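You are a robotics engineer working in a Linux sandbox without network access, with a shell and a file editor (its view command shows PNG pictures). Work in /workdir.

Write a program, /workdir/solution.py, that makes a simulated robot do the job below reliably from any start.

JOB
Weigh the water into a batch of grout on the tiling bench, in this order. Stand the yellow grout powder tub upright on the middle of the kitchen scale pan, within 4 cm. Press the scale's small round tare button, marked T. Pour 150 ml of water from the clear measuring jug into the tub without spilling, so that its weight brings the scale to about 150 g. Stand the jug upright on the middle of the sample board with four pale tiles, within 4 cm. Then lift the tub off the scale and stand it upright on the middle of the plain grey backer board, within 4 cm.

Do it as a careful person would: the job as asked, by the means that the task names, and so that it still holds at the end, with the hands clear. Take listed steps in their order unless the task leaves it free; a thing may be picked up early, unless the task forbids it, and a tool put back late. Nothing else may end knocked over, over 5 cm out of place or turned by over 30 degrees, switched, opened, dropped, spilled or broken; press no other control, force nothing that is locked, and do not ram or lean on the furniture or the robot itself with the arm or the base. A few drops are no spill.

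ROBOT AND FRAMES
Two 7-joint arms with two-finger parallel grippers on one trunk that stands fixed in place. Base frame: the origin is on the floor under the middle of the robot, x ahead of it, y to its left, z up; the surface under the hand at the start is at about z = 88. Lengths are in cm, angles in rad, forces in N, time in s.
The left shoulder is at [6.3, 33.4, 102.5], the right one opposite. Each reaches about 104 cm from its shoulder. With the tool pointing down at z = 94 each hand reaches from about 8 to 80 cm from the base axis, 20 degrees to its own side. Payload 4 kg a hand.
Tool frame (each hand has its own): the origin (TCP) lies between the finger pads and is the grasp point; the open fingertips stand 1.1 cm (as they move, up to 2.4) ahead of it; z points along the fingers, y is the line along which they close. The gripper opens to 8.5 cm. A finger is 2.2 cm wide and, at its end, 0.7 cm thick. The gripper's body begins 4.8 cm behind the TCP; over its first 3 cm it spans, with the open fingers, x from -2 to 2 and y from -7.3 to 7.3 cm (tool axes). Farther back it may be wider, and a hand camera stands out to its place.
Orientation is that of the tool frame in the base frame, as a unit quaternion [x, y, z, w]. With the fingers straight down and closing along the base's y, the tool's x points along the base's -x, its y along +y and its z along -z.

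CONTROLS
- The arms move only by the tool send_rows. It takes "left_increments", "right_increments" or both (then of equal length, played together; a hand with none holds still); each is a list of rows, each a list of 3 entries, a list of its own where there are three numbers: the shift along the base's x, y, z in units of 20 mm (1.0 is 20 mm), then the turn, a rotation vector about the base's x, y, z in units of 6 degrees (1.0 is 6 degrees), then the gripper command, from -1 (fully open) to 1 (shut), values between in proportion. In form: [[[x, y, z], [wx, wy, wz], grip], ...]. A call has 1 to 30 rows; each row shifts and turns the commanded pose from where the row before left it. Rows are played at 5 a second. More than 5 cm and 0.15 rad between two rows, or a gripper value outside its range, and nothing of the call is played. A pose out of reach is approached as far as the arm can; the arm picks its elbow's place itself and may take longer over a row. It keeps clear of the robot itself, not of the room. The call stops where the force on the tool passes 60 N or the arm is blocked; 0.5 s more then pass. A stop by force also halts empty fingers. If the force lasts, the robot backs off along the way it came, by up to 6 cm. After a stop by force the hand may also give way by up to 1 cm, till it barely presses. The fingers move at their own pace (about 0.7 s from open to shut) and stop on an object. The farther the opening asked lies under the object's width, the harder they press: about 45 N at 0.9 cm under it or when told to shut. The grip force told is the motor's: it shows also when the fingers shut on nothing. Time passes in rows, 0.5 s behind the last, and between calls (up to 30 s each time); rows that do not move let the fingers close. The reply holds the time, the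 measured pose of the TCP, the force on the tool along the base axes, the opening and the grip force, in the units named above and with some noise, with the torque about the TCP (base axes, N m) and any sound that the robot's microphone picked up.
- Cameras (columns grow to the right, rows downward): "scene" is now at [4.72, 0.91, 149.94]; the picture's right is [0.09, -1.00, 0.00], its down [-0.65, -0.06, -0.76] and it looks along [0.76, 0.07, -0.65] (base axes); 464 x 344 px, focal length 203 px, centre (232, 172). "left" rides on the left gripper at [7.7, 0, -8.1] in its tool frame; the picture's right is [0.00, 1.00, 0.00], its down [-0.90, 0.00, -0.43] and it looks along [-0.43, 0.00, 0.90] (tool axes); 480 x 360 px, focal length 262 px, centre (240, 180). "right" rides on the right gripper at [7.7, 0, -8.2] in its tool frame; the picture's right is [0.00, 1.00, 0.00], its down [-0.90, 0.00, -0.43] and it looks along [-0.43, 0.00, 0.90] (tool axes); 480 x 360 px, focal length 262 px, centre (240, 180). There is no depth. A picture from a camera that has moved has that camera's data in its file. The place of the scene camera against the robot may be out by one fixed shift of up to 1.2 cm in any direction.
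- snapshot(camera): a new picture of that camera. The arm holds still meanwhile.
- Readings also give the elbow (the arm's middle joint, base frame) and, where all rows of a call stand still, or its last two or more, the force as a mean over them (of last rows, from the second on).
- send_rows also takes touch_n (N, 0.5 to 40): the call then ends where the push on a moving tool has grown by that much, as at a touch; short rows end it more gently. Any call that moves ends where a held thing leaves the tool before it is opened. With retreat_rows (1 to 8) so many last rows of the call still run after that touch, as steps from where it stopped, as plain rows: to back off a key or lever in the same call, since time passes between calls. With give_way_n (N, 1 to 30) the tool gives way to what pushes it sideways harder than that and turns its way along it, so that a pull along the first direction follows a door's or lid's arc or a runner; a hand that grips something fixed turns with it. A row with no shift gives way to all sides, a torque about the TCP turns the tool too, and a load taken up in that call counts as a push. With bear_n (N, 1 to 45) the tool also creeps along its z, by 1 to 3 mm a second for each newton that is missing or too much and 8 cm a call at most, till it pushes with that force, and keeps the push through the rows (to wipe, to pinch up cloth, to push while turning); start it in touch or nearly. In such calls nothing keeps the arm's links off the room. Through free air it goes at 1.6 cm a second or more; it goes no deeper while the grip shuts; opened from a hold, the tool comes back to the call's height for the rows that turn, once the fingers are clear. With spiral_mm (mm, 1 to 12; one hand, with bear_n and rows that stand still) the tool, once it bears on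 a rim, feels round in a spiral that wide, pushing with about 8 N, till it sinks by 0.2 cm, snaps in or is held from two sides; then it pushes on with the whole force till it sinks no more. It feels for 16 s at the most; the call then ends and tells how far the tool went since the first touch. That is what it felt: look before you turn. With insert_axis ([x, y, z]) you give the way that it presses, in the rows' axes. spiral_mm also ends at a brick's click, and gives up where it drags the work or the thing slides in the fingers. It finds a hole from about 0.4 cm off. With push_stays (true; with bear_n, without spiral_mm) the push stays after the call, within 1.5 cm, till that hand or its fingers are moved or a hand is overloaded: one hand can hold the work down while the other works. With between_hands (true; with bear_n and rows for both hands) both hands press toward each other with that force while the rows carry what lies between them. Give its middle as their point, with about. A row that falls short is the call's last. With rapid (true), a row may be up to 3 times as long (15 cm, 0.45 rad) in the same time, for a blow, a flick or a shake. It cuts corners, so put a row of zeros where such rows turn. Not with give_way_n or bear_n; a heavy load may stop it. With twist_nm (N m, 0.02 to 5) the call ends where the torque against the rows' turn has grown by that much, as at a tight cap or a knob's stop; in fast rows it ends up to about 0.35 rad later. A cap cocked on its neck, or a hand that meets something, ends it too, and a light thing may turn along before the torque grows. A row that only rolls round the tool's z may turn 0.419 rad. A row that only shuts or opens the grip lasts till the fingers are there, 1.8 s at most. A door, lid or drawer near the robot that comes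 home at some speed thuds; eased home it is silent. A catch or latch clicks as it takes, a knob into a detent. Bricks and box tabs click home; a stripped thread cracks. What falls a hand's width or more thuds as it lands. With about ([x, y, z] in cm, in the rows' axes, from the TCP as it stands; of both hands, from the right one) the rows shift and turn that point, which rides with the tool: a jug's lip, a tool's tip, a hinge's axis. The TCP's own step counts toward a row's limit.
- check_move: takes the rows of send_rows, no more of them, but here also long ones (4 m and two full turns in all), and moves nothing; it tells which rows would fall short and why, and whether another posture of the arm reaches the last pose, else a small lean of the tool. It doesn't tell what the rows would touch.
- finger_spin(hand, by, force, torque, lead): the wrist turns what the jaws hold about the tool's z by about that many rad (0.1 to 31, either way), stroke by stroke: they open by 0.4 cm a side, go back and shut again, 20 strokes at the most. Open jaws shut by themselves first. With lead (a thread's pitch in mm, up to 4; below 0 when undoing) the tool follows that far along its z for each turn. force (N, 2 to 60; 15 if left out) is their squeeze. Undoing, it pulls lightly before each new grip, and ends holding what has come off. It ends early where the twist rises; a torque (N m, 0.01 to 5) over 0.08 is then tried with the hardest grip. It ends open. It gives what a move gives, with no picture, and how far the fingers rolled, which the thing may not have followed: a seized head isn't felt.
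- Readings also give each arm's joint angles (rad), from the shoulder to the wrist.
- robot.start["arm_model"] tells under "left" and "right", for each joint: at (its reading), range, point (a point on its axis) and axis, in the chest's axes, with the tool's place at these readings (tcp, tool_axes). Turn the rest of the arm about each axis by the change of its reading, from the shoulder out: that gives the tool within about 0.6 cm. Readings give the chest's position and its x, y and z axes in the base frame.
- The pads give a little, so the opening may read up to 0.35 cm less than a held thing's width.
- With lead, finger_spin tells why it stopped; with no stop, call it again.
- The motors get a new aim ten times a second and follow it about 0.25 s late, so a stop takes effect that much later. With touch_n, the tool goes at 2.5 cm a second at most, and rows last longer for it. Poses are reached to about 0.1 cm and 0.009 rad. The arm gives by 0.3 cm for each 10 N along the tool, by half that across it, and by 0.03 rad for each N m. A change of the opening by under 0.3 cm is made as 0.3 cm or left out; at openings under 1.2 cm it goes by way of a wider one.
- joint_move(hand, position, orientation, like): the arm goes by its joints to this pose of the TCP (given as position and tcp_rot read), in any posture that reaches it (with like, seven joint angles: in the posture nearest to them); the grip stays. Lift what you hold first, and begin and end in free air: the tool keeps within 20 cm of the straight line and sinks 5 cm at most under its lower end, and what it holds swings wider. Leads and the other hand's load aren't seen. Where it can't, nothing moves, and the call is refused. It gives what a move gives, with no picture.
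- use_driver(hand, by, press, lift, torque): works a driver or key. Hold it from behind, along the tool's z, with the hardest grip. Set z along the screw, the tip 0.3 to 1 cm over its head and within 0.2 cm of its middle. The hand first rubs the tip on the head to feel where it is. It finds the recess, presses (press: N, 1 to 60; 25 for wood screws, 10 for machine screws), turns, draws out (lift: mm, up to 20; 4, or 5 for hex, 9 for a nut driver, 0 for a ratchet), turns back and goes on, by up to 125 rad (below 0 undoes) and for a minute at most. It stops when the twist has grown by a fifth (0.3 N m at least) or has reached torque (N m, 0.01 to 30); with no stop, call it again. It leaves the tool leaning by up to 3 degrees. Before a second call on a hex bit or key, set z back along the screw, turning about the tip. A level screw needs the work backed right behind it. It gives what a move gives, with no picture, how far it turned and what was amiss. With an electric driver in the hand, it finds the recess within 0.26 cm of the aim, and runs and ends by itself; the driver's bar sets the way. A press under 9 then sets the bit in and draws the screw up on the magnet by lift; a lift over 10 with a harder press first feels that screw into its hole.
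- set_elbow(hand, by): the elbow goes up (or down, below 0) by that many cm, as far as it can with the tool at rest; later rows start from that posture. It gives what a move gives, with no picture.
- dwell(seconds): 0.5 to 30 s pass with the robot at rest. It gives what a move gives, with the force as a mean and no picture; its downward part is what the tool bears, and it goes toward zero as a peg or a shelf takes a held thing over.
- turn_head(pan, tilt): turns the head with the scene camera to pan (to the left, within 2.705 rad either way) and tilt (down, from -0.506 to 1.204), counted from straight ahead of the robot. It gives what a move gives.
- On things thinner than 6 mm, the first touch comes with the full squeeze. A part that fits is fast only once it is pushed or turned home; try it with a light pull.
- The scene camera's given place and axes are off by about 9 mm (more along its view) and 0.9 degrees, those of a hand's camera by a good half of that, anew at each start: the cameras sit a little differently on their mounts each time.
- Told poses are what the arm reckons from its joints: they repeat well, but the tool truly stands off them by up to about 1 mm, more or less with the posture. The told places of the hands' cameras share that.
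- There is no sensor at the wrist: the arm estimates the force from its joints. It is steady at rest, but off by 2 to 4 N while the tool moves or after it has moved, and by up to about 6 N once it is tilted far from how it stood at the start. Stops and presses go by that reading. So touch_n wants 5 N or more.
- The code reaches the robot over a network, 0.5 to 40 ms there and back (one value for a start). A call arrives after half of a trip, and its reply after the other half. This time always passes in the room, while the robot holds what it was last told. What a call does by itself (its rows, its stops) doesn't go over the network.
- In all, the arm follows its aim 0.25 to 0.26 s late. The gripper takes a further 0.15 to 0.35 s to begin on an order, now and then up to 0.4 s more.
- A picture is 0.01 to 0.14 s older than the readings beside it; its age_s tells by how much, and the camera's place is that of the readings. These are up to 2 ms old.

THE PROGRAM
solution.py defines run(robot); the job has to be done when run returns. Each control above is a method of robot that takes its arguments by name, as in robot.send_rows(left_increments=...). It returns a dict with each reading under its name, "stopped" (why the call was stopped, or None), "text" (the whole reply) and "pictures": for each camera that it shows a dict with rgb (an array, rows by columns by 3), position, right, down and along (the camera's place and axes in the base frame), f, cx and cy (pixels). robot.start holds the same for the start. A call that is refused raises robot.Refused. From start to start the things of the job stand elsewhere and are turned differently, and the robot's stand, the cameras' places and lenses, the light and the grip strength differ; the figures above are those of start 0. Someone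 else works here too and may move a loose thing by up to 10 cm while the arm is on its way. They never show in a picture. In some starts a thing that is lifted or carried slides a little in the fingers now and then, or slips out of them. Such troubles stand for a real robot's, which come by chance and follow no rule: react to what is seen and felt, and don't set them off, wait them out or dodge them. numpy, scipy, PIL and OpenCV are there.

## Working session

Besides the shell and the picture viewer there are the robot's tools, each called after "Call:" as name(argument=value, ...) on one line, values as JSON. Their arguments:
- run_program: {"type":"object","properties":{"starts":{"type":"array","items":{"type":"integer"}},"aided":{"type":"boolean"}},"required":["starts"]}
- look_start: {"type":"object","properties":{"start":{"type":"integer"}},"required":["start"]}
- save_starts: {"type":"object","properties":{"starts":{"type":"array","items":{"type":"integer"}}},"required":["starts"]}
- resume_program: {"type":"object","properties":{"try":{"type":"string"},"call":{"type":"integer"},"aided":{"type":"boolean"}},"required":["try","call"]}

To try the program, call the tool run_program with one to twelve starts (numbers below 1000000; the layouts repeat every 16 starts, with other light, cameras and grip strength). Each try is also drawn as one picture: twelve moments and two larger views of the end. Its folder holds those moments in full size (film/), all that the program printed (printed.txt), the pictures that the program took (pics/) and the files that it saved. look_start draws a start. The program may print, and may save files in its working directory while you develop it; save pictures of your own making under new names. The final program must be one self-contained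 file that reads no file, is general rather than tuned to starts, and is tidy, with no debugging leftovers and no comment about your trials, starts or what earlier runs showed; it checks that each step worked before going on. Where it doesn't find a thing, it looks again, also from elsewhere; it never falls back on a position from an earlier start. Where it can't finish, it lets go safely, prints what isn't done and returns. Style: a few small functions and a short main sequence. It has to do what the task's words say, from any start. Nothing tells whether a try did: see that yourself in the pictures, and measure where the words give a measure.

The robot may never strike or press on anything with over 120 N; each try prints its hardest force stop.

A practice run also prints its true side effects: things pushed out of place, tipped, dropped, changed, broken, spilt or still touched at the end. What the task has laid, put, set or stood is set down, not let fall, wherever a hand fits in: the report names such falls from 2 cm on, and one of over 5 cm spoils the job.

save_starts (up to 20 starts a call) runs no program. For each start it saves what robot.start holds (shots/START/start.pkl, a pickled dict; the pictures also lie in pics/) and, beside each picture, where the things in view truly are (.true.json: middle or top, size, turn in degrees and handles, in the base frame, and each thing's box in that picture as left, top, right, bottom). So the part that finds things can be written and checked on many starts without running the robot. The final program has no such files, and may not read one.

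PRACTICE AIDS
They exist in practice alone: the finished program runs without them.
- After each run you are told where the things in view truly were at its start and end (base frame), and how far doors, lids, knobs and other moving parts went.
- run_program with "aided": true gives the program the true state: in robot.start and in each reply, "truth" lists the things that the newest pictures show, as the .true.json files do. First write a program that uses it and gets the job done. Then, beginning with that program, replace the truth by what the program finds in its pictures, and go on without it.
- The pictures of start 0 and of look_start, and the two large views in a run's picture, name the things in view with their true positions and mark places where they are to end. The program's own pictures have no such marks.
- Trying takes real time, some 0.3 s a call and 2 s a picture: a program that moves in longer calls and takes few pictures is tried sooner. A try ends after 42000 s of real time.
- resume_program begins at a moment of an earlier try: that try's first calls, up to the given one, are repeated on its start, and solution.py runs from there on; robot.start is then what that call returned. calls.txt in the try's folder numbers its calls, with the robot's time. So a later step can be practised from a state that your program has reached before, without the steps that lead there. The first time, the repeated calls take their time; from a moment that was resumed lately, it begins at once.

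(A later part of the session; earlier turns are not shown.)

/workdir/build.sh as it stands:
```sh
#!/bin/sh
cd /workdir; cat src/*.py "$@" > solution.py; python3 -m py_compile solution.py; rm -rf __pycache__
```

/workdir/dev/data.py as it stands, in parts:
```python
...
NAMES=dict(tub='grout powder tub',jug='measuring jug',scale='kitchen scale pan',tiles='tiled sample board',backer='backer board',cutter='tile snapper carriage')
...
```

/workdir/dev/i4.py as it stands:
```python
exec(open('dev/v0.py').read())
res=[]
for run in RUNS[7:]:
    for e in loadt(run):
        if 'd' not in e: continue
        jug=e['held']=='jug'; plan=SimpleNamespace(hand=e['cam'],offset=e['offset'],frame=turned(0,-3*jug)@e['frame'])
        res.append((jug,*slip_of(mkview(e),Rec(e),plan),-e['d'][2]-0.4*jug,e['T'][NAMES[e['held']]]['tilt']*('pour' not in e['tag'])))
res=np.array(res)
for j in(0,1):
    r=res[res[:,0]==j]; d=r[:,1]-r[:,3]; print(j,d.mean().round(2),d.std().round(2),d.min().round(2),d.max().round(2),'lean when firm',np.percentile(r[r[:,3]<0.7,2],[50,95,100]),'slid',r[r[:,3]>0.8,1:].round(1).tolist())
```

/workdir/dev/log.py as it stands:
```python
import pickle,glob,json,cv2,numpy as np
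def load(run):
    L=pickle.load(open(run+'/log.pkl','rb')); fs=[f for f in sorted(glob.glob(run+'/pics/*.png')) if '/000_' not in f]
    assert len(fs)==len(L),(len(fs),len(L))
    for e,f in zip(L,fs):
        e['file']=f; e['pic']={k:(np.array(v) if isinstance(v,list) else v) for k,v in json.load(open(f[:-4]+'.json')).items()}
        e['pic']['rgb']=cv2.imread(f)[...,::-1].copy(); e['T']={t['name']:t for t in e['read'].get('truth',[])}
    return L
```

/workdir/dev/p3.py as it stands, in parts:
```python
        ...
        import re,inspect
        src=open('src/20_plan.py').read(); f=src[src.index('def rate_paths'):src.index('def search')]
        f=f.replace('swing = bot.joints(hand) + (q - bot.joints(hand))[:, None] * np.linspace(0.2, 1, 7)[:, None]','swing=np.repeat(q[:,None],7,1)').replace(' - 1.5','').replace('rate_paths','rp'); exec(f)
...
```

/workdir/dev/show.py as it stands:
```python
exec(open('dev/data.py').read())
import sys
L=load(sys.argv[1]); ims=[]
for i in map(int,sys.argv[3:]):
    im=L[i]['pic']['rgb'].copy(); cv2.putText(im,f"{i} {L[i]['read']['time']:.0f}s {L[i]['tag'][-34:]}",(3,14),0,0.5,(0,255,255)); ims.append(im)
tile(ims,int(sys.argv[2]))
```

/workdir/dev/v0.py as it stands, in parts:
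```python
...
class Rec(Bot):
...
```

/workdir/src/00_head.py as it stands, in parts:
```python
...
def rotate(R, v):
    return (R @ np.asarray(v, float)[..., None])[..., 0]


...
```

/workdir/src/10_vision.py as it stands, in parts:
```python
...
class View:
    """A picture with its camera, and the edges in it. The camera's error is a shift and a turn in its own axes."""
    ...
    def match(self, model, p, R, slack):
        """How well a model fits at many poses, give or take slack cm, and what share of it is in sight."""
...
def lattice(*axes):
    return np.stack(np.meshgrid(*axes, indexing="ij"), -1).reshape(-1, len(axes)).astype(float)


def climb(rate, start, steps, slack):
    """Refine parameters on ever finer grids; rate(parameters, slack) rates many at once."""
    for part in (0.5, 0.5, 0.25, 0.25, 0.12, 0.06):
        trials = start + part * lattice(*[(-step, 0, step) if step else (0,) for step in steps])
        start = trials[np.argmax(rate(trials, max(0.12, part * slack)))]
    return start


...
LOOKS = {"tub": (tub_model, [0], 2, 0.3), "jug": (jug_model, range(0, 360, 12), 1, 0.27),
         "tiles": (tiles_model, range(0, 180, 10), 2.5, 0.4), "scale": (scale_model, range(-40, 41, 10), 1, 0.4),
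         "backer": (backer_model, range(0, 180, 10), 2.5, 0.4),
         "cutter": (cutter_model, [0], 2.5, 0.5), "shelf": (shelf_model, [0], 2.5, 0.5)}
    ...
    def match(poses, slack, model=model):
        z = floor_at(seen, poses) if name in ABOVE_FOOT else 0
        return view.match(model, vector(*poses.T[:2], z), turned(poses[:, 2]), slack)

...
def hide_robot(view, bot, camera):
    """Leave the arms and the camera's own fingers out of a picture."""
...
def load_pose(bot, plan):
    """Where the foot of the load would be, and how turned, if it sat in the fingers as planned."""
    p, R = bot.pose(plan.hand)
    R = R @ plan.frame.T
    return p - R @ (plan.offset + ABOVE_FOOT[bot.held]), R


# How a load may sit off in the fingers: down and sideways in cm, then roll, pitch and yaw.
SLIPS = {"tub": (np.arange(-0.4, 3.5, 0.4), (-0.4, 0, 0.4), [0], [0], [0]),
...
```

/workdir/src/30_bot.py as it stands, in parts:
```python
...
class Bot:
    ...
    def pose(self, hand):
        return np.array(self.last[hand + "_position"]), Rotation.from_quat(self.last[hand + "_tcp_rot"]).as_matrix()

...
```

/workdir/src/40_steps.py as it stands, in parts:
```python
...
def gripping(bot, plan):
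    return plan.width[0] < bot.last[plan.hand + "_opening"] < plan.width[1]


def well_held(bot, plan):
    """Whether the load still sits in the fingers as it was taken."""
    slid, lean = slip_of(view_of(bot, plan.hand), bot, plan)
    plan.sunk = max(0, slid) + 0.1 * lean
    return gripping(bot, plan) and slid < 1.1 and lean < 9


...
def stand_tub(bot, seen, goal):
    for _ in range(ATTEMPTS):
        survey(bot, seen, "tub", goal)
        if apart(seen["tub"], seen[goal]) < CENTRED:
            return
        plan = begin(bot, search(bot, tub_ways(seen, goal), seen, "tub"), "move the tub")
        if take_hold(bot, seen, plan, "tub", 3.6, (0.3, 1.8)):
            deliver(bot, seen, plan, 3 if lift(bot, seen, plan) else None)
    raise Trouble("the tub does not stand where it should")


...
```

```bash
cd /workdir && cat > dev/k1.py <<'E'
exec(open('dev/data.py').read())
from scipy.spatial.transform import Rotation
np.set_printoptions(precision=1,suppress=True,linewidth=170)
for run in sorted(glob.glob('runs/008_start*')+glob.glob('runs/009_start*')):
    L=load(run); out=[]; last=None
    for i,e in enumerate(L):
        held=e.get('held') if 'held' in e else (('tub' if e['tag'].startswith('stand_tub') else 'jug') if any(w in e['tag'] for w in('lift','deliver','pour')) else None)
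        if held!='tub' or e['cam']=='scene' or 'offset' not in e or NAMES['tub'] not in e['T']: continue
        r=e['read']; h=e['cam']; p=np.array(r[h+'_position']); R=Rotation.from_quat(r[h+'_tcp_rot']).as_matrix()@e['frame'].T
        foot=p-R@e['offset']; t=e['T'][NAMES['tub']]; d=R.T@(np.array(t['centre'])-foot-[0,0,6])
        key=tuple(e['offset'].round(2))
        if key!=last: out.append(f"\n   lean {np.degrees(np.arccos(-e['frame'][2,2])):.0f} f{r[h+'_grasp_force']:.0f}:"); last=key
        out.append(f"{r[h+'_opening']:.2f}/{d[2]:.1f},{d[0]:.1f}")
    print(run[5:],' '.join(out))
E
python3 dev/k1.py; python3 dev/show.py runs/009_start16 3 15 16 17 18 19 20
```

```text
008_start10 
   lean 39 f34: 1.00/0.1,-0.1 1.00/0.1,-0.1 1.00/0.1,-0.1 1.00/0.2,0.0 1.00/0.1,-0.1 
   lean 45 f33: 0.96/0.0,0.1 0.96/0.0,0.1 0.96/0.1,0.1 0.96/0.1,0.1 0.96/0.1,0.1
008_start101 
   lean 30 f28: 0.79/0.1,0.1 0.79/0.1,0.1 0.79/0.0,0.2 0.76/0.1,0.2 0.76/0.0,0.2 0.76/0.1,0.2 
   lean 35 f28: 0.89/0.1,0.1 0.89/0.1,0.1 0.48/-2.4,0.5 
   lean 38 f27: 0.89/0.0,0.2 0.89/0.1,0.2 0.89/0.2,0.2
008_start11 
   lean 50 f28: 1.05/0.1,-0.2 1.05/0.0,-0.1 1.05/-0.0,-0.1 1.05/0.0,-0.1 1.05/-0.0,-0.1 1.05/0.1,-0.2 1.05/-0.0,-0.1 
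   lean 46 f28: 0.95/0.1,-0.0 0.95/0.1,0.1 0.95/0.0,0.0 0.95/0.1,-0.0 0.95/0.1,0.1
008_start12 
   lean 33 f20: 0.88/0.1,0.1 0.88/0.2,0.1 0.88/0.2,0.1 0.88/0.2,0.1 0.88/0.2,0.0 0.88/0.1,0.2 0.75/0.2,0.2 0.75/0.1,0.2 0.75/0.2,0.1 0.65/0.2,0.4 0.65/0.2,0.4
008_start14 
   lean 34 f24: 1.00/0.1,-0.3 1.00/0.1,-0.2 1.00/0.1,-0.3 1.00/0.1,-0.3 1.00/0.2,-0.3 0.89/0.1,-0.2 0.89/0.1,-0.1 0.89/0.1,-0.1 0.89/0.1,-0.2 0.89/0.1,-0.1
008_start15 
   lean 28 f35: 0.70/0.1,0.1 0.70/0.1,0.1 0.70/0.2,0.2 0.70/0.1,0.2 
   lean 33 f34: 0.83/0.1,0.0 0.83/0.1,0.1 0.83/0.1,0.0 0.83/0.1,0.1 0.83/0.1,0.0
008_start204 
   lean 35 f21: 0.96/0.1,-0.0 0.80/0.1,0.2 0.80/0.0,0.3 0.80/0.1,0.4 0.68/-0.0,0.5 0.68/0.1,0.6 
   lean 29 f21: 0.76/0.1,0.1 0.76/0.0,0.1 0.76/0.0,0.1 0.76/0.1,0.0 0.76/0.1,0.0
008_start29 
   lean 29 f40: 0.84/0.1,0.1 0.84/0.1,0.0 0.84/0.1,0.0 0.84/0.1,-0.0 0.84/0.1,0.1 0.84/0.1,0.1 0.80/0.1,0.1 0.80/0.1,0.1 0.80/0.2,0.1 0.80/0.1,0.0
008_start3 
   lean 46 f21: 1.04/-0.0,-0.3 1.04/-0.1,-0.2 1.04/-0.0,-0.3 1.04/-0.0,-0.3 1.04/-0.1,-0.2 1.04/-0.0,-0.2 1.04/-0.1,-0.3 
   lean 46 f21: 0.97/-0.0,0.0 0.97/0.1,-0.0 0.97/0.1,-0.0 0.97/0.1,-0.0
008_start318 
   lean 34 f26: 0.96/0.1,-0.2 0.96/0.1,-0.2 0.96/0.0,-0.2 0.96/-0.0,-0.2 0.96/0.1,-0.2 0.96/0.1,-0.2 0.96/0.1,-0.1 0.96/0.1,-0.1 0.96/0.1,-0.1 0.96/0.2,-0.1
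008_start6 
   lean 35 f42: 0.97/0.0,-0.2 0.97/0.1,-0.1 0.97/0.0,-0.0 0.92/0.1,-0.0 0.92/0.1,0.1 0.84/-0.1,0.4 0.84/-0.1,0.3 
   lean 36 f41: 0.88/0.1,-0.0 0.88/0.2,-0.1 0.88/0.1,0.0 0.88/0.1,-0.1
008_start9 
   lean 49 f21: 1.09/0.1,-0.3 1.09/0.1,-0.2 1.09/0.1,-0.3 1.09/0.1,-0.2 1.09/0.1,-0.3 1.09/0.1,-0.2 
   lean 40 f21: 0.91/0.0,-0.1 0.91/0.1,-0.2 0.91/0.1,-0.1 0.91/0.1,-0.1 0.91/0.0,-0.0
009_start16 
   lean 28 f37: 0.45/-3.1,0.9 0.45/-3.1,0.8 0.27/-1.9,3.8
009_start21 
   lean 28 f29: 0.81/0.1,-0.0 0.81/0.1,-0.0 0.81/0.1,0.1 0.81/0.1,0.0 0.81/0.1,0.1 0.81/0.2,0.2 0.81/0.2,0.2 
   lean 36 f29: 0.85/0.0,0.0 0.85/0.0,0.1 0.85/0.1,0.1 0.85/0.1,-0.0 0.85/0.1,-0.0
```

View /workdir/dev/m.png

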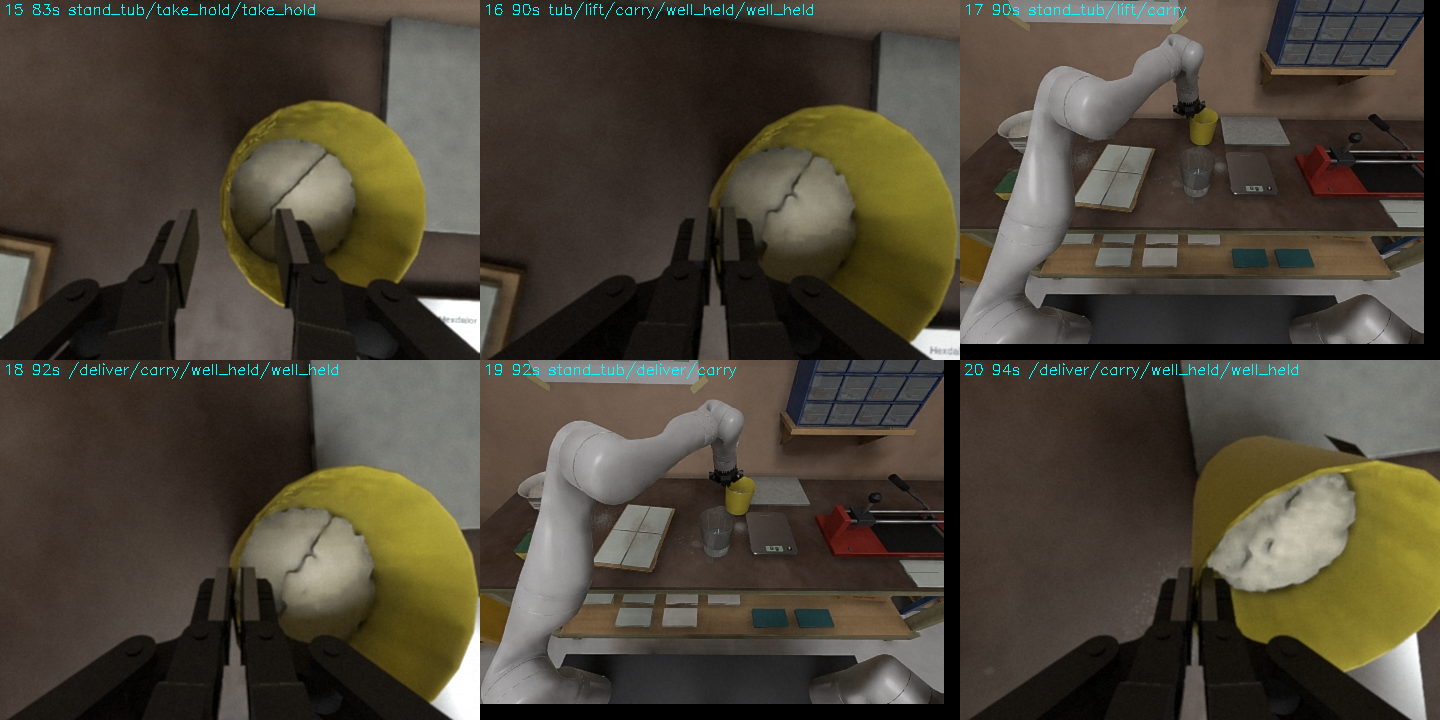

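```bash
cd /workdir && cat dev/v0.py && python3 - <<'E'
import re
p='src/10_vision.py'; s=open(p).read()
old=s[s.index("# How a load may sit off in the fingers"):]
new='''# How a load may sit off in the fingers: down, sideways and ahead in cm, then roll, pitch and yaw.
SLIPS = {"tub": (np.arange(-0.4, 4.1, 0.4), (-0.4, 0, 0.4), np.arange(-0.4, 1.3, 0.4), [0], [0], [0]),
         "jug": (np.arange(-0.4, 2.5, 0.4), [0], [0], range(-12, 13, 4), (0, 4, 8), (-3, 0, 3))}


def slip_of(view, bot, plan):
    """How far the load is seen to have slid down in the fingers, and by how many degrees it leans."""
    (foot, R), (tcp, tool) = load_pose(bot, plan), bot.pose(plan.hand)

    def rate(slips, slack):
        turn = Rotation.from_rotvec(slips[:, 3:] @ R.T, degrees=True).as_matrix()
        feet = tcp + rotate(turn, foot - tcp + slips[:, :3] @ [-R[:, 2], tool[:, 1], R[:, 0]])
        unlikely = abs(slips) @ [0.015, 0.02, 0.02, 0.002, 0.003, 0.005]
        return view.match(LOOKS[bot.held][0], feet, turn @ R, 0.3)[0] - unlikely

    trials = lattice(*SLIPS[bot.held])
    slip = climb(rate, trials[np.argmax(rate(trials, 0.3))], [np.ptp(values[:2]) for values in SLIPS[bot.held]], 0.3)
    return slip[0], np.hypot(*slip[3:5])
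'''
open(p,'w').write(s.replace(old,new))
E
cat > dev/i5.py <<'E'
exec(open('dev/v0.py').read())
res=[]
for run in sorted(glob.glob('runs/009_start*')):
    for e in load(run):
        if e['held']!='tub' or 'well_held' not in e['tag'] or NAMES['tub'] not in e['T']: continue
        plan=SimpleNamespace(hand=e['cam'],offset=e['offset'],frame=e['frame']); b=Rec(e)
        v=View(e['pic'],e['errors'][e['cam']]); hide_robot(v,b,e['cam'])
        foot,R=load_pose(b,plan)
        print(run[5:],np.round(slip_of(v,b,plan),1),round(foot[2]+6-e['T'][NAMES['tub']]['centre'][2],1),end='; ')
E
./build.sh; python3 dev/i4.py; python3 dev/i5.py
```

```text
exec(open('dev/off.py').read()); exec(open('dev/data.py').read())
import os
class Rec(Bot):
    def __init__(s,e):
        if e['run'] not in ARMS:
            st=pickle.load(open(f"shots/{int(e['run'].split('start')[1])%16}/start.pkl",'rb')); ARMS[e['run']]={h:Arm(st,h) for h in HANDS}
        s.arms=ARMS[e['run']]; s.last=e['read']; s.held=e.get('held')
ARMS={}
ERR=pickle.load(open('dev/err.pkl','rb')) if os.path.exists('dev/err.pkl') else {}
def mkview(e,tub=False,cal=True):
    v=View(e['pic'],ERR.get((e['run'],e['cam']),np.zeros(6))*cal); v.rgb=e['pic']['rgb'].astype(np.float32); hide_robot(v,Rec(e),e['cam'])
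    if tub and 'grout powder tub' in e['T']: hide_tub(v,np.array(e['T']['grout powder tub']['centre'])-[0,0,6])
    return v
def draw(v,name,pose,seen,im=None,s=2,col=(0,255,0)):
    if im is None:
        im=cv2.resize(np.clip(v.rgb*(0.55+0.65*v.clear[...,None]),0,255).astype(np.uint8),None,fx=s,fy=s,interpolation=cv2.INTER_CUBIC)
    p=vector(pose[0],pose[1],floor_at(seen,pose) if name in ABOVE_FOOT else 0)[None]; R=turned(np.array([pose[2]]))
    for kind,w,line in LOOKS[name][0](rotate(np.swapaxes(R,1,2),v.eye-p)):
        px,d=v.pixels(p[:,None]+line@np.swapaxes(R,1,2))
        for q in px[0][d[0]>1]: cv2.circle(im,(int((q.real+.5)*s),int((q.imag+.5)*s)),1,col,-1)
    return im
def err(name,pose,t):
    d=pose-t; d[2]=wrapped(d[2],180 if name in('tiles','backer') else 360); return d
def hide_flat(v,name,pose):
    v.hide(placed(pose,oblong(*OUTLINES[name],TOPS[name],1)))
def find_all(v,seen,names=LOOKS):
    seen=dict(seen); out={}
    for name in names:
        pose,fit,sight=out[name]=locate(v,name,seen); seen[name]=pose
        if name=='tub': hide_tub(v,vector(*pose[:2],floor_at(seen,pose)))
        if name in('scale','tiles'): hide_flat(v,name,pose)
    return out
0 0.04 0.2 -0.45 0.85 lean when firm [0. 0. 0.] slid [[2.2, 0.0, 2.4, 4.0]]
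1 -0.25 0.22 -1.47 0.15 lean when firm [2.51 4.93 7.1 ] slid [[0.2, 6.6, 1.0, 6.0], [0.6, 5.8, 0.9, 5.0], [0.2, 7.6, 1.0, 5.0], [0.6, 6.4, 0.9, 6.0], [0.2, 7.2, 1.0, 6.0], [0.2, 9.7, 0.9, 5.0], [0.0, 8.9, 1.0, 9.0], [0.5, 6.6, 1.2, 8.0], [0.8, 1.5, 0.9, 3.0], [0.7, 1.3, 0.9, 4.0], [0.3, 8.1, 1.1, 3.0], [0.5, 3.0, 0.9, 4.0], [0.4, 12.9, 1.0, 8.0], [0.6, 3.4, 0.9, 3.0], [0.6, 2.3, 0.9, 3.0], [0.6, 3.1, 0.9, 3.0], [0.7, 5.1, 1.0, 3.0], [0.6, 3.1, 0.9, 3.0], [0.5, 4.3, 0.9, 3.0], [0.2, 14.1, 1.6, 13.0]]Traceback (most recent call last):
  File "/workdir/dev/i5.py", line 6, in <module>
    plan=SimpleNamespace(hand=e['cam'],offset=e['offset'],frame=e['frame']); b=Rec(e)
                                                                               ~~~^^^
  File "<string>", line 5, in __init__
KeyError: 'run'
```

```bash
cd /workdir && sed -i "s/b=Rec(e)/e['run']=run; b=Rec(e)/" dev/i5.py && python3 dev/i5.py
```

```text
009_start16 [2.9 0. ] 3.1; 009_start16 [3. 0.] 3.1; 009_start16 [-0.4  0. ] 1.8; 009_start21 [-0.1  0. ] -0.1; 009_start21 [-0.1  0. ] -0.1; 009_start21 [-0.1  0. ] -0.1; 009_start21 [0. 0.] -0.1; 009_start21 [0. 0.] -0.1; 009_start21 [-0.1  0. ] -0.2; 009_start21 [-0.3  0. ] -0.0; 009_start21 [-0.3  0. ] -0.0; 009_start21 [-0.3  0. ] -0.1; 009_start21 [-0.4  0. ] -0.1; 
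```

```bash
cd /workdir && python3 - <<'E'
p='src/40_steps.py'; s=open(p).read()
s=s.replace("    plan.sunk = max(0, slid) + 0.1 * lean\n","    plan.sunk = max(0, slid) + 0.1 * lean if gripping(bot, plan) else 3.5\n")
s=s.replace('"tub", 3.6, (0.3, 1.8))','"tub", 3.6, (0.56, 1.8))')
open(p,'w').write(s)
for p in ('src/20_plan.py','src/30_bot.py'):
    s=open(p).read(); open(p,'w').write('\n\n'+s.strip('\n')+'\n')
E
./build.sh dev/e7.py; python3 -c "import ast;ast.parse(open('solution.py').read())"
```

```text
(no output)
```

Call:
run_program(starts=[16,17,18,19,20,22,23,24], aided=true)

```text
start 16: the program ran to its end; ended at 301 s after 251 calls; force stops 0; side effects: none; picture: runs/010_start16/film.png
truly, at the start (base frame, cm): grout powder tub middle [75.0, -4.6, 94.0], turned 49.0 degrees; kitchen scale pan top [57.4, -23.0, 89.8], turned -90.0 degrees; kitchen scale tare button middle [47.0, -28.5, 89.9], slid to -0.0 (shut 0.0, open 0.2); measuring jug middle [47.5, -1.4, 95.2], turned 166.0 degrees; tiled sample board middle [54.7, 28.9, 89.0], turned -7.0 degrees; backer board middle [84.0, -30.0, 88.6], turned 90.0 degrees; kitchen scale middle [55.6, -23.0, 88.9], turned -90.0 degrees; tile snapper carriage middle [54.6, -53.0, 100.6], slid to 0.0 (shut 0.0, open 34.5)
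truly, at the end (base frame, cm): grout powder tub middle [83.6, -30.0, 95.2], turned 19.0 degrees; kitchen scale pan top [57.4, -23.0, 89.8], turned -90.0 degrees; kitchen scale tare button middle [47.0, -28.5, 89.9], slid to -0.0 (shut 0.0, open 0.2); measuring jug middle [54.0, 28.7, 97.2], turned -160.0 degrees; tiled sample board middle [54.7, 28.9, 89.0], turned -7.0 degrees; backer board middle [84.0, -30.0, 88.6], turned 90.0 degrees; tile snapper carriage middle [54.6, -53.0, 100.6], slid to 0.0 (shut 0.0, open 34.5); tile snapper lever middle [61.1, -72.2, 103.5], turned to -0.0 degrees (shut 0.0, open 32.0); scoring wheel middle [54.6, -53.0, 94.4], slid to -0.0 (shut 0.0, open 0.6); grout sponge middle [47.0, 60.0, 90.5]; marked tile middle [38.1, -77.0, 88.4], turned 90.0 degrees
truly, parts that move: kitchen scale tare button slides from 0 (shut) to 2 (open) mm: -0 at the start, -0 to 1.2 on the way, -0 at the end; tile snapper carriage slides from 0 (shut) to 345 (open) mm: 0 at the start, 0 to 0 on the way, 0 at the end; tile snapper lever turns from 0 (shut) to 32 (open) degrees: -0 at the start, -0 to -0 on the way, -0 at the end; scoring wheel slides from 0 (shut) to 6 (open) mm: -0 at the start, -0 to -0 on the way, -0 at the end; bottom left bits cabinet drawer slides from 0 (shut) to 125 (open) mm: 0 at the start, 0 to 0 on the way, 0 at the end; third left bits cabinet drawer slides from 0 (shut) to 125 (open) mm: 0 at the start, 0 to 0 on the way, 0 at the end; bottom second bits cabinet drawer slides from 0 (shut) to 125 (open) mm: 0 at the start, 0 to 0 on the way, 0 at the end; third second bits cabinet drawer slides from 0 (shut) to 125 (open) mm: 0 at the start, 0 to 0 on the way, 0 at the end
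The scale shows 152 g.
0:0 38:0 40:0 42:0 44:0 46:0 48:0 50:0 52:0 54:0 56:None 56:None 56:0 58:0 60:9 61:22 62:43 63:55 64:77 64:100 64:113 64:118 65:132 65:135 65:140 65:141 65:144 65:146 56:151 0:152
301s end 111 pics 12414 s real

start 17: the program ran to its end; ended at 443 s after 325 calls; force stops 0; side effects: none; picture: runs/010_start17/film.png
truly, at the start (base frame, cm): grout powder tub middle [73.4, 7.8, 94.0], turned 94.0 degrees; kitchen scale pan top [47.4, -29.2, 89.8], turned -90.0 degrees; kitchen scale tare button middle [37.0, -34.7, 89.9], slid to -0.0 (shut 0.0, open 0.2); measuring jug middle [41.6, -7.5, 95.2], turned -37.0 degrees; tiled sample board middle [48.1, 26.4, 89.0], turned -84.0 degrees; backer board middle [75.0, -30.8, 88.6], turned 73.0 degrees; grout sponge middle [42.0, 60.0, 90.5]; kitchen scale middle [45.6, -29.2, 88.9], turned -90.0 degrees; tile snapper carriage middle [49.6, -53.0, 100.6], slid to 0.0 (shut 0.0, open 34.5)
truly, at the end (base frame, cm): grout powder tub middle [75.8, -30.8, 95.2], turned 34.0 degrees; kitchen scale pan top [47.4, -29.2, 89.8], turned -90.0 degrees; kitchen scale tare button middle [37.0, -34.7, 89.9], slid to -0.0 (shut 0.0, open 0.2); measuring jug middle [49.4, 27.0, 97.2], turned 39.0 degrees; tiled sample board middle [48.1, 26.4, 89.0], turned -84.0 degrees; backer board middle [75.0, -30.8, 88.6], turned 73.0 degrees; tile snapper carriage middle [49.6, -53.0, 100.6], slid to 0.0 (shut 0.0, open 34.5); tile snapper lever middle [56.1, -72.2, 103.5], turned to -0.0 degrees (shut 0.0, open 32.0); scoring wheel middle [49.6, -53.0, 94.4], slid to -0.0 (shut 0.0, open 0.6); grout sponge middle [42.0, 60.0, 90.5]; corner fixing block middle [76.1, -54.8, 129.5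], turned -91.0 degrees; corner fixing block middle [76.1, -54.8, 122.2], turned -90.0 degrees; lever connector middle [76.7, -66.4, 121.7], turned -2.0 degrees; lever connector middle [76.7, -47.0, 129.0], turned 1.0 degrees; lever connector middle [76.7, -47.0, 121.7], turned 2.0 degrees; marked tile middle [33.1, -77.0, 88.4], turned 90.0 degrees
truly, parts that move: kitchen scale tare button slides from 0 (shut) to 2 (open) mm: -0 at the start, -0 to 1.2 on the way, -0 at the end; tile snapper carriage slides from 0 (shut) to 345 (open) mm: 0 at the start, 0 to 0 on the way, 0 at the end; scoring wheel slides from 0 (shut) to 6 (open) mm: -0 at the start, -0 to -0 on the way, -0 at the end; tile snapper lever turns from 0 (shut) to 32 (open) degrees: -0 at the start, -0 to -0 on the way, -0 at the end; bottom left bits cabinet drawer slides from 0 (shut) to 125 (open) mm: 0 at the start, 0 to 0 on the way, 0 at the end; third left bits cabinet drawer slides from 0 (shut) to 125 (open) mm: 0 at the start, 0 to 0 on the way, 0 at the end; bottom second bits cabinet drawer slides from 0 (shut) to 125 (open) mm: 0 at the start, 0 to 0 on the way, 0 at the end; third second bits cabinet drawer slides from 0 (shut) to 125 (open) mm: 0 at the start, 0 to 0 on the way, 0 at the end
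The scale shows 146 g.
327s take False tub right safety 3.0 op 3.63 f 0
349s take False tub right safety 3.0 op 3.63 f 0
371s take False tub right safety 3.0 op 3.63 f 0
393s take False tub right safety 3.0 op 3.63 f 0
0:0 38:0 40:0 42:0 44:0 46:0 48:0 50:0 52:0 54:0 56:0 58:2 60:13 61:35 62:39 63:66 64:85 64:108 64:118 64:126 64:132 64:139 64:146 55:145 0:146
442s end 139 pics 15695 s real

start 18: the program ran to its end; ended at 416 s after 336 calls; force stops 0; side effects: none; picture: runs/010_start18/film.png
truly, at the start (base frame, cm): grout powder tub middle [71.0, -16.7, 94.0], turned 155.0 degrees; kitchen scale pan top [42.4, -39.8, 89.8], turned -90.0 degrees; kitchen scale tare button middle [32.0, -45.3, 89.9], slid to -0.0 (shut 0.0, open 0.2); measuring jug middle [40.1, -19.3, 95.2], turned 40.0 degrees; tiled sample board middle [34.4, 31.9, 89.0], turned 5.0 degrees; backer board middle [70.8, -55.1, 88.6], turned -101.0 degrees; tile snapper carriage middle [44.6, -58.0, 100.6], slid to 0.0 (shut 0.0, open 34.5); kitchen scale middle [40.6, -39.8, 88.9], turned -90.0 degrees; scoring wheel middle [44.6, -58.0, 94.4], slid to -0.0 (shut 0.0, open 0.6); corner fixing block middle [71.1, -40.4, 122.2], turned -90.0 degrees; corner fixing block middle [71.1, -40.4, 129.5], turned -87.0 degrees; lever connector middle [71.7, -48.2, 121.7], turned 3.0 degrees; lever connector middle [71.7, -48.2, 129.0], turned 2.0 degrees
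truly, at the end (base frame, cm): grout powder tub middle [70.5, -55.6, 95.2], turned 140.0 degrees; kitchen scale pan top [42.4, -39.8, 89.8], turned -90.0 degrees; measuring jug middle [35.8, 32.2, 97.2], turned 30.0 degrees; tiled sample board middle [34.4, 31.9, 89.0], turned 5.0 degrees; backer board middle [70.8, -55.1, 88.6], turned -101.0 degrees; tile snapper carriage middle [44.6, -58.0, 100.6], slid to 0.0 (shut 0.0, open 34.5); tile snapper lever middle [51.1, -77.2, 103.5], turned to -0.0 degrees (shut 0.0, open 32.0); corner fixing block middle [71.1, -59.8, 129.5], turned -91.0 degrees; corner fixing block middle [71.1, -59.8, 122.2], turned -90.0 degrees; grout sponge middle [37.0, 55.0, 90.5]; lever connector middle [71.7, -52.0, 129.0], turned 1.0 degrees; lever connector middle [71.7, -48.2, 129.0], turned 2.0 degrees; lever connector middle [71.7, -71.4, 129.0], turned 0.0 degrees; lever connector middle [71.7, -71.4, 121.7], turned -2.0 degrees; corner fixing block middle [71.1, -40.4, 129.5], turned -87.0 degrees; corner fixing block middle [71.1, -40.4, 122.2], turned -90.0 degrees
truly, parts that move: kitchen scale tare button slides from 0 (shut) to 2 (open) mm: -0 at the start, -0 to 2 on the way, -0 at the end; tile snapper carriage slides from 0 (shut) to 345 (open) mm: 0 at the start, 0 to 0 on the way, 0 at the end; scoring wheel slides from 0 (shut) to 6 (open) mm: -0 at the start, -0 to -0 on the way, -0 at the end; tile snapper lever turns from 0 (shut) to 32 (open) degrees: -0 at the start, -0 to -0 on the way, -0 at the end; bottom left bits cabinet drawer slides from 0 (shut) to 125 (open) mm: 0 at the start, 0 to 0 on the way, 0 at the end; bottom third bits cabinet drawer slides from 0 (shut) to 125 (open) mm: 0 at the start, 0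 to 0 on the way, 0 at the end; bottom second bits cabinet drawer slides from 0 (shut) to 125 (open) mm: 0 at the start, 0 to 0 on the way, 0 at the end; third second bits cabinet drawer slides from 0 (shut) to 125 (open) mm: 0 at the start, 0 to 0 on the way, 0 at the end
63s moved jug [-8.2  7.9 33.4] scene stand_tub/survey
225s held False jug sunk 1.2 op 1.01 add_water/carry/well_held
The scale shows 151 g.
0:0 38:0 40:0 42:0 44:0 46:0 48:0 50:0 52:0 54:0 56:None 56:2 58:3 59:8 60:16 61:27 62:49 63:76 63:94 63:109 63:120 63:131 63:132 63:136 63:140 63:145 54:151 0:151
415s end 148 pics 12485 s real

start 19: the program ran to its end; ended at 303 s after 250 calls; force stops 0; side effects: none; picture: runs/010_start19/film.png
truly, at the start (base frame, cm): grout powder tub middle [80.3, 3.2, 94.0], turned 90.0 degrees; kitchen scale pan top [47.4, -32.2, 89.8], turned -90.0 degrees; kitchen scale tare button middle [37.0, -37.7, 89.9], slid to -0.0 (shut 0.0, open 0.2); measuring jug middle [37.4, -14.1, 95.2], turned -176.0 degrees; tiled sample board middle [46.2, 16.8, 89.0], turned 81.0 degrees; backer board middle [74.0, -39.2, 88.6], turned 90.0 degrees; grout sponge middle [42.0, 60.0, 90.5]; adhesive tub middle [69.6, 70.0, 93.3], turned -90.0 degrees; kitchen scale middle [45.6, -32.2, 88.9], turned -90.0 degrees; notched trowel middle [69.6, 33.8, 91.0], turned 105.0 degrees; tile snapper carriage middle [49.6, -53.0, 100.6], slid to 0.0 (shut 0.0, open 34.5)
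truly, at the end (base frame, cm): grout powder tub middle [73.6, -39.1, 95.2], turned 19.0 degrees; kitchen scale pan top [47.4, -32.2, 89.8], turned -90.0 degrees; kitchen scale tare button middle [37.0, -37.7, 89.9], slid to -0.0 (shut 0.0, open 0.2); measuring jug middle [45.1, 16.7, 97.2], turned -178.0 degrees; tiled sample board middle [46.2, 16.8, 89.0], turned 81.0 degrees; backer board middle [74.0, -39.2, 88.6], turned 90.0 degrees; tile snapper carriage middle [49.6, -53.0, 100.6], slid to 0.0 (shut 0.0, open 34.5); tile snapper lever middle [56.1, -72.2, 103.5], turned to -0.0 degrees (shut 0.0, open 32.0); scoring wheel middle [49.6, -53.0, 94.4], slid to -0.0 (shut 0.0, open 0.6); grout sponge middle [42.0, 60.0, 90.5]; corner fixing block middle [76.1, -54.8, 129.5], turned -91.0 degrees; corner fixing block middle [76.1, -54.8, 122.2], turned -90.0 degrees; lever connector middle [76.7, -66.4, 129.0], turned 0.0 degrees; lever connector middle [76.7, -66.4, 121.7], turned -2.0 degrees; lever connector middle [76.7, -47.0, 129.0], turned 1.0 degrees; lever connector middle [76.7, -47.0, 121.7], turned 2.0 degrees
truly, parts that move: kitchen scale tare button slides from 0 (shut) to 2 (open) mm: -0 at the start, -0 to 2 on the way, -0 at the end; tile snapper carriage slides from 0 (shut) to 345 (open) mm: 0 at the start, 0 to 0 on the way, 0 at the end; tile snapper lever turns from 0 (shut) to 32 (open) degrees: -0 at the start, -0 to -0 on the way, -0 at the end; scoring wheel slides from 0 (shut) to 6 (open) mm: -0 at the start, -0 to -0 on the way, -0 at the end; bottom left bits cabinet drawer slides from 0 (shut) to 125 (open) mm: 0 at the start, 0 to 0 on the way, 0 at the end; third left bits cabinet drawer slides from 0 (shut) to 125 (open)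 mm: 0 at the start, 0 to 0 on the way, 0 at the end; bottom second bits cabinet drawer slides from 0 (shut) to 125 (open) mm: 0 at the start, 0 to 0 on the way, 0 at the end; bottom third bits cabinet drawer slides from 0 (shut) to 125 (open) mm: 0 at the start, 0 to 0 on the way, 0 at the end
The scale shows 148 g.
0:0 38:0 40:0 42:0 44:0 46:0 48:0 50:0 52:0 54:0 56:0 58:0 60:24 61:16 62:37 63:58 64:81 64:98 64:118 64:126 64:133 64:138 64:141 64:144 64:146 55:148 0:148
303s end 114 pics 11914 s real

start 20: the program ran to its end; ended at 327 s after 251 calls; force stops 0; side effects: none; picture: runs/010_start20/film.png
truly, at the start (base frame, cm): grout powder tub middle [76.2, 1.4, 94.0], turned 38.0 degrees; kitchen scale pan top [42.4, -16.9, 89.8], turned -90.0 degrees; kitchen scale tare button middle [32.0, -22.4, 89.9], slid to -0.0 (shut 0.0, open 0.2); measuring jug middle [38.8, 5.9, 95.2], turned 12.0 degrees; tiled sample board middle [36.5, 36.5, 89.0], turned -174.0 degrees; backer board middle [70.5, -42.1, 88.6], turned -85.0 degrees; kitchen scale middle [40.6, -16.9, 88.9], turned -90.0 degrees; tile snapper carriage middle [44.6, -53.0, 100.6], slid to 0.0 (shut 0.0, open 34.5)
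truly, at the end (base frame, cm): grout powder tub middle [70.4, -42.0, 95.2], turned -140.0 degrees; kitchen scale pan top [42.4, -16.9, 89.8], turned -90.0 degrees; kitchen scale tare button middle [32.0, -22.4, 89.9], slid to -0.0 (shut 0.0, open 0.2); measuring jug middle [37.6, 37.4, 97.2], turned 51.0 degrees; tiled sample board middle [36.5, 36.5, 89.0], turned -174.0 degrees; backer board middle [70.5, -42.1, 88.6], turned -85.0 degrees; tile snapper carriage middle [44.6, -53.0, 100.6], slid to 0.0 (shut 0.0, open 34.5); tile snapper lever middle [51.1, -72.3, 103.5], turned to -0.0 degrees (shut 0.0, open 32.0); scoring wheel middle [44.6, -53.0, 94.4], slid to -0.0 (shut 0.0, open 0.6); corner fixing block middle [71.1, -54.9, 129.5], turned -91.0 degrees; corner fixing block middle [71.1, -54.8, 122.2], turned -90.0 degrees; grout sponge middle [37.0, 60.0, 90.5]; lever connector middle [71.7, -66.5, 129.0], turned 0.0 degrees; lever connector middle [71.7, -66.5, 121.7], turned -2.0 degrees; lever connector middle [71.7, -47.1, 129.0], turned 1.0 degrees; lever connector middle [71.7, -47.1, 121.7], turned 2.0 degrees
truly, parts that move: kitchen scale tare button slides from 0 (shut) to 2 (open) mm: -0 at the start, -0 to 1.6 on the way, -0 at the end; tile snapper carriage slides from 0 (shut) to 345 (open) mm: 0 at the start, 0 to 0 on the way, 0 at the end; tile snapper lever turns from 0 (shut) to 32 (open) degrees: -0 at the start, -0 to -0 on the way, -0 at the end; scoring wheel slides from 0 (shut) to 6 (open) mm: -0 at the start, -0 to -0 on the way, -0 at the end; bottom third bits cabinet drawer slides from 0 (shut) to 125 (open) mm: 0 at the start, 0 to 0 on the way, 0 at the end; third third bits cabinet drawer slides from 0 (shut) to 125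 (open) mm: 0 at the start, 0 to 0 on the way, 0 at the end; bottom right bits cabinet drawer slides from 0 (shut) to 125 (open) mm: 0 at the start, 0 to 0 on the way, 0 at the end; bottom left bits cabinet drawer slides from 0 (shut) to 125 (open) mm: 0 at the start, 0 to 0 on the way, 0 at the end
70s moved jug [  6.5 -10.4  54.2] scene stand_tub/survey
The scale shows 143 g.
0:0 38:0 40:0 42:0 44:0 46:0 48:0 50:0 52:0 54:0 56:0 58:0 60:6 61:15 62:38 63:67 63:86 64:93 64:111 64:122 64:130 64:140 55:144 0:143
327s end 113 pics 12625 s real

start 22: the program ran to its end; ended at 286 s after 241 calls; force stops 0; side effects: none; picture: runs/010_start22/film.png
truly, at the start (base frame, cm): grout powder tub middle [69.3, 20.3, 94.0], turned -4.0 degrees; kitchen scale pan top [52.4, -24.5, 89.8], turned -90.0 degrees; kitchen scale tare button middle [42.0, -30.0, 89.9], slid to -0.0 (shut 0.0, open 0.2); measuring jug middle [40.5, -4.4, 95.2], turned 178.0 degrees; tiled sample board middle [46.6, 25.5, 89.0], turned 90.0 degrees; backer board middle [77.4, -19.9, 88.6], turned 100.0 degrees; grout sponge middle [47.0, 65.0, 90.5]; kitchen scale middle [50.6, -24.5, 88.9], turned -90.0 degrees
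truly, at the end (base frame, cm): grout powder tub middle [77.1, -19.7, 95.2], turned -72.0 degrees; kitchen scale pan top [52.4, -24.5, 89.8], turned -90.0 degrees; kitchen scale tare button middle [42.0, -30.0, 89.9], slid to -0.0 (shut 0.0, open 0.2); measuring jug middle [45.5, 25.3, 97.2], turned -169.0 degrees; tiled sample board middle [46.6, 25.5, 89.0], turned 90.0 degrees; backer board middle [77.4, -19.9, 88.6], turned 100.0 degrees; tile snapper carriage middle [54.6, -48.0, 100.6], slid to 0.0 (shut 0.0, open 34.5); tile snapper lever middle [61.1, -67.3, 103.5], turned to -0.0 degrees (shut 0.0, open 32.0); grout sponge middle [47.0, 65.0, 90.5]; scoring wheel middle [54.6, -48.0, 94.4], slid to -0.0 (shut 0.0, open 0.6); marked tile middle [38.1, -72.0, 88.4], turned 90.0 degrees
truly, parts that move: kitchen scale tare button slides from 0 (shut) to 2 (open) mm: -0 at the start, -0 to 1.7 on the way, -0 at the end; tile snapper carriage slides from 0 (shut) to 345 (open) mm: 0 at the start, 0 to 0 on the way, 0 at the end; tile snapper lever turns from 0 (shut) to 32 (open) degrees: -0 at the start, -0 to -0 on the way, -0 at the end; scoring wheel slides from 0 (shut) to 6 (open) mm: -0 at the start, -0 to -0 on the way, -0 at the end; bottom left bits cabinet drawer slides from 0 (shut) to 125 (open) mm: 0 at the start, 0 to 0 on the way, 0 at the end; third left bits cabinet drawer slides from 0 (shut) to 125 (open) mm: 0 at the start, 0 to 0 on the way, 0 at the end; bottom second bits cabinet drawer slides from 0 (shut) to 125 (open) mm: 0 at the start, 0 to 0 on the way, 0 at the end
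The scale shows 154 g.
0:0 38:0 40:0 42:0 44:0 46:0 48:0 50:0 52:0 54:0 56:0 58:0 60:13 61:33 62:53 63:74 63:97 63:107 63:114 63:122 64:133 64:138 64:149 55:153 0:154
285s end 108 pics 11496 s real

start 23: the program ran to its end; ended at 375 s after 293 calls; force stops 0; side effects: none; picture: runs/010_start23/film.png
truly, at the start (base frame, cm): grout powder tub middle [63.6, 0.1, 94.0], turned -14.0 degrees; kitchen scale pan top [47.4, -26.7, 89.8], turned -90.0 degrees; kitchen scale tare button middle [37.0, -32.2, 89.9], slid to -0.0 (shut 0.0, open 0.2); measuring jug middle [38.9, -8.8, 95.2], turned 164.0 degrees; tiled sample board middle [41.6, 39.0, 89.0], turned 13.0 degrees; backer board middle [72.6, -35.5, 88.6], turned -95.0 degrees; kitchen scale middle [45.6, -26.7, 88.9], turned -90.0 degrees; tile snapper carriage middle [49.6, -48.0, 100.6], slid to 0.0 (shut 0.0, open 34.5); scoring wheel middle [49.6, -48.0, 94.4], slid to -0.0 (shut 0.0, open 0.6)
truly, at the end (base frame, cm): grout powder tub middle [72.4, -35.6, 95.2], turned -43.0 degrees; kitchen scale pan top [47.4, -26.7, 89.8], turned -90.0 degrees; kitchen scale tare button middle [37.0, -32.2, 89.9], slid to -0.0 (shut 0.0, open 0.2); measuring jug middle [40.5, 38.5, 97.2], turned -151.0 degrees; tiled sample board middle [41.6, 39.0, 89.0], turned 13.0 degrees; backer board middle [72.6, -35.5, 88.6], turned -95.0 degrees; tile snapper carriage middle [49.6, -48.0, 100.6], slid to 0.0 (shut 0.0, open 34.5); tile snapper lever middle [56.1, -67.3, 103.5], turned to -0.0 degrees (shut 0.0, open 32.0); scoring wheel middle [49.6, -48.0, 94.4], slid to -0.0 (shut 0.0, open 0.6); grout sponge middle [42.0, 65.0, 90.5]; marked tile middle [33.1, -72.0, 88.4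], turned 90.0 degrees; lever connector middle [76.7, -57.6, 129.0], turned -1.0 degrees; lever connector middle [76.7, -61.5, 129.0], turned 0.0 degrees; corner fixing block middle [76.1, -49.9, 129.5], turned -91.0 degrees; corner fixing block middle [76.1, -49.8, 122.2], turned -90.0 degrees; lever connector middle [76.7, -42.1, 129.0], turned 1.0 degrees
truly, parts that move: kitchen scale tare button slides from 0 (shut) to 2 (open) mm: -0 at the start, -0 to 1.7 on the way, -0 at the end; tile snapper carriage slides from 0 (shut) to 345 (open) mm: 0 at the start, 0 to 0 on the way, 0 at the end; scoring wheel slides from 0 (shut) to 6 (open) mm: -0 at the start, -0 to -0 on the way, -0 at the end; tile snapper lever turns from 0 (shut) to 32 (open) degrees: -0 at the start, -0 to -0 on the way, -0 at the end; bottom left bits cabinet drawer slides from 0 (shut) to 125 (open) mm: 0 at the start, 0 to 0 on the way, 0 at the end; third left bits cabinet drawer slides from 0 (shut) to 125 (open) mm: 0 at the start, 0 to 0 on the way, 0 at the end; bottom second bits cabinet drawer slides from 0 (shut) to 125 (open) mm: 0 at the start, 0 to 0 on the way, 0 at the end; bottom third bits cabinet drawer slides from 0 (shut) to 125 (open) mm: 0 at the start, 0 to 0 on the way, 0 at the end
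The scale shows 146 g.
262s take False tub right safety 4.1 op 3.59 f 0
284s take False tub right safety 4.9 op 3.59 f 0
306s take False tub right safety 4.4 op 3.59 f 0
327s take False tub right safety 4.5 op 3.59 f 0
0:0 38:0 40:0 42:0 44:0 46:0 48:0 50:0 52:0 54:0 56:0 58:0 60:28 61:32 62:58 63:73 63:101 63:111 63:114 64:122 64:136 55:133 63:139 63:144 54:145 0:146
375s end 129 pics 15463 s real

start 24: the program ran to its end; ended at 366 s after 288 calls; force stops 0; side effects: none; picture: runs/010_start24/film.png
truly, at the start (base frame, cm): grout powder tub middle [83.5, 10.1, 94.0], turned 57.0 degrees; kitchen scale pan top [44.1, -23.0, 89.8], turned -90.0 degrees; kitchen scale tare button middle [33.7, -28.5, 89.9], slid to -0.0 (shut 0.0, open 0.2); measuring jug middle [38.6, -0.8, 95.2], turned -145.0 degrees; tiled sample board middle [36.9, 29.2, 89.0], turned -86.0 degrees; backer board middle [70.7, -30.0, 88.6], turned 90.0 degrees; kitchen scale middle [42.3, -23.0, 88.9], turned -90.0 degrees
truly, at the end (base frame, cm): grout powder tub middle [70.8, -30.1, 95.2], turned -19.0 degrees; kitchen scale pan top [44.1, -23.0, 89.8], turned -90.0 degrees; kitchen scale tare button middle [33.7, -28.5, 89.9], slid to -0.0 (shut 0.0, open 0.2); measuring jug middle [38.2, 29.9, 97.2], turned 36.0 degrees; tiled sample board middle [36.9, 29.2, 89.0], turned -86.0 degrees; backer board middle [70.7, -30.0, 88.6], turned 90.0 degrees; tile snapper carriage middle [49.6, -53.0, 100.6], slid to 0.0 (shut 0.0, open 34.5); tile snapper lever middle [56.1, -72.3, 103.5], turned to -0.0 degrees (shut 0.0, open 32.0); scoring wheel middle [49.6, -53.0, 94.4], slid to -0.0 (shut 0.0, open 0.6); grout sponge middle [42.0, 60.0, 90.5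]; corner fixing block middle [76.1, -54.9, 129.5], turned -91.0 degrees; corner fixing block middle [76.1, -54.8, 122.2], turned -90.0 degrees; lever connector middle [76.7, -62.6, 121.7], turned -2.0 degrees; marked tile middle [33.1, -77.0, 88.4], turned 90.0 degrees; lever connector middle [76.7, -47.1, 129.0], turned 1.0 degrees; lever connector middle [76.7, -47.1, 121.7], turned 2.0 degrees
truly, parts that move: kitchen scale tare button slides from 0 (shut) to 2 (open) mm: -0 at the start, -0 to 1.3 on the way, -0 at the end; tile snapper carriage slides from 0 (shut) to 345 (open) mm: 0 at the start, 0 to 0 on the way, 0 at the end; scoring wheel slides from 0 (shut) to 6 (open) mm: -0 at the start, -0 to -0 on the way, -0 at the end; tile snapper lever turns from 0 (shut) to 32 (open) degrees: -0 at the start, -0 to -0 on the way, -0 at the end; bottom left bits cabinet drawer slides from 0 (shut) to 125 (open) mm: 0 at the start, 0 to 0 on the way, 0 at the end; third left bits cabinet drawer slides from 0 (shut) to 125 (open) mm: 0 at the start, 0 to 0 on the way, 0 at the end; bottom second bits cabinet drawer slides from 0 (shut) to 125 (open) mm: 0 at the start, 0 to 0 on the way, 0 at the end
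The scale shows 145 g.
0:0 38:0 40:None 40:0 42:0 44:0 46:0 48:0 50:0 52:0 54:0 56:0 58:7 59:17 60:21 61:22 62:37 63:59 64:79 64:104 64:110 64:119 64:130 64:133 64:137 64:141 64:144 55:147 0:145
366s end 127 pics 12052 s real
```

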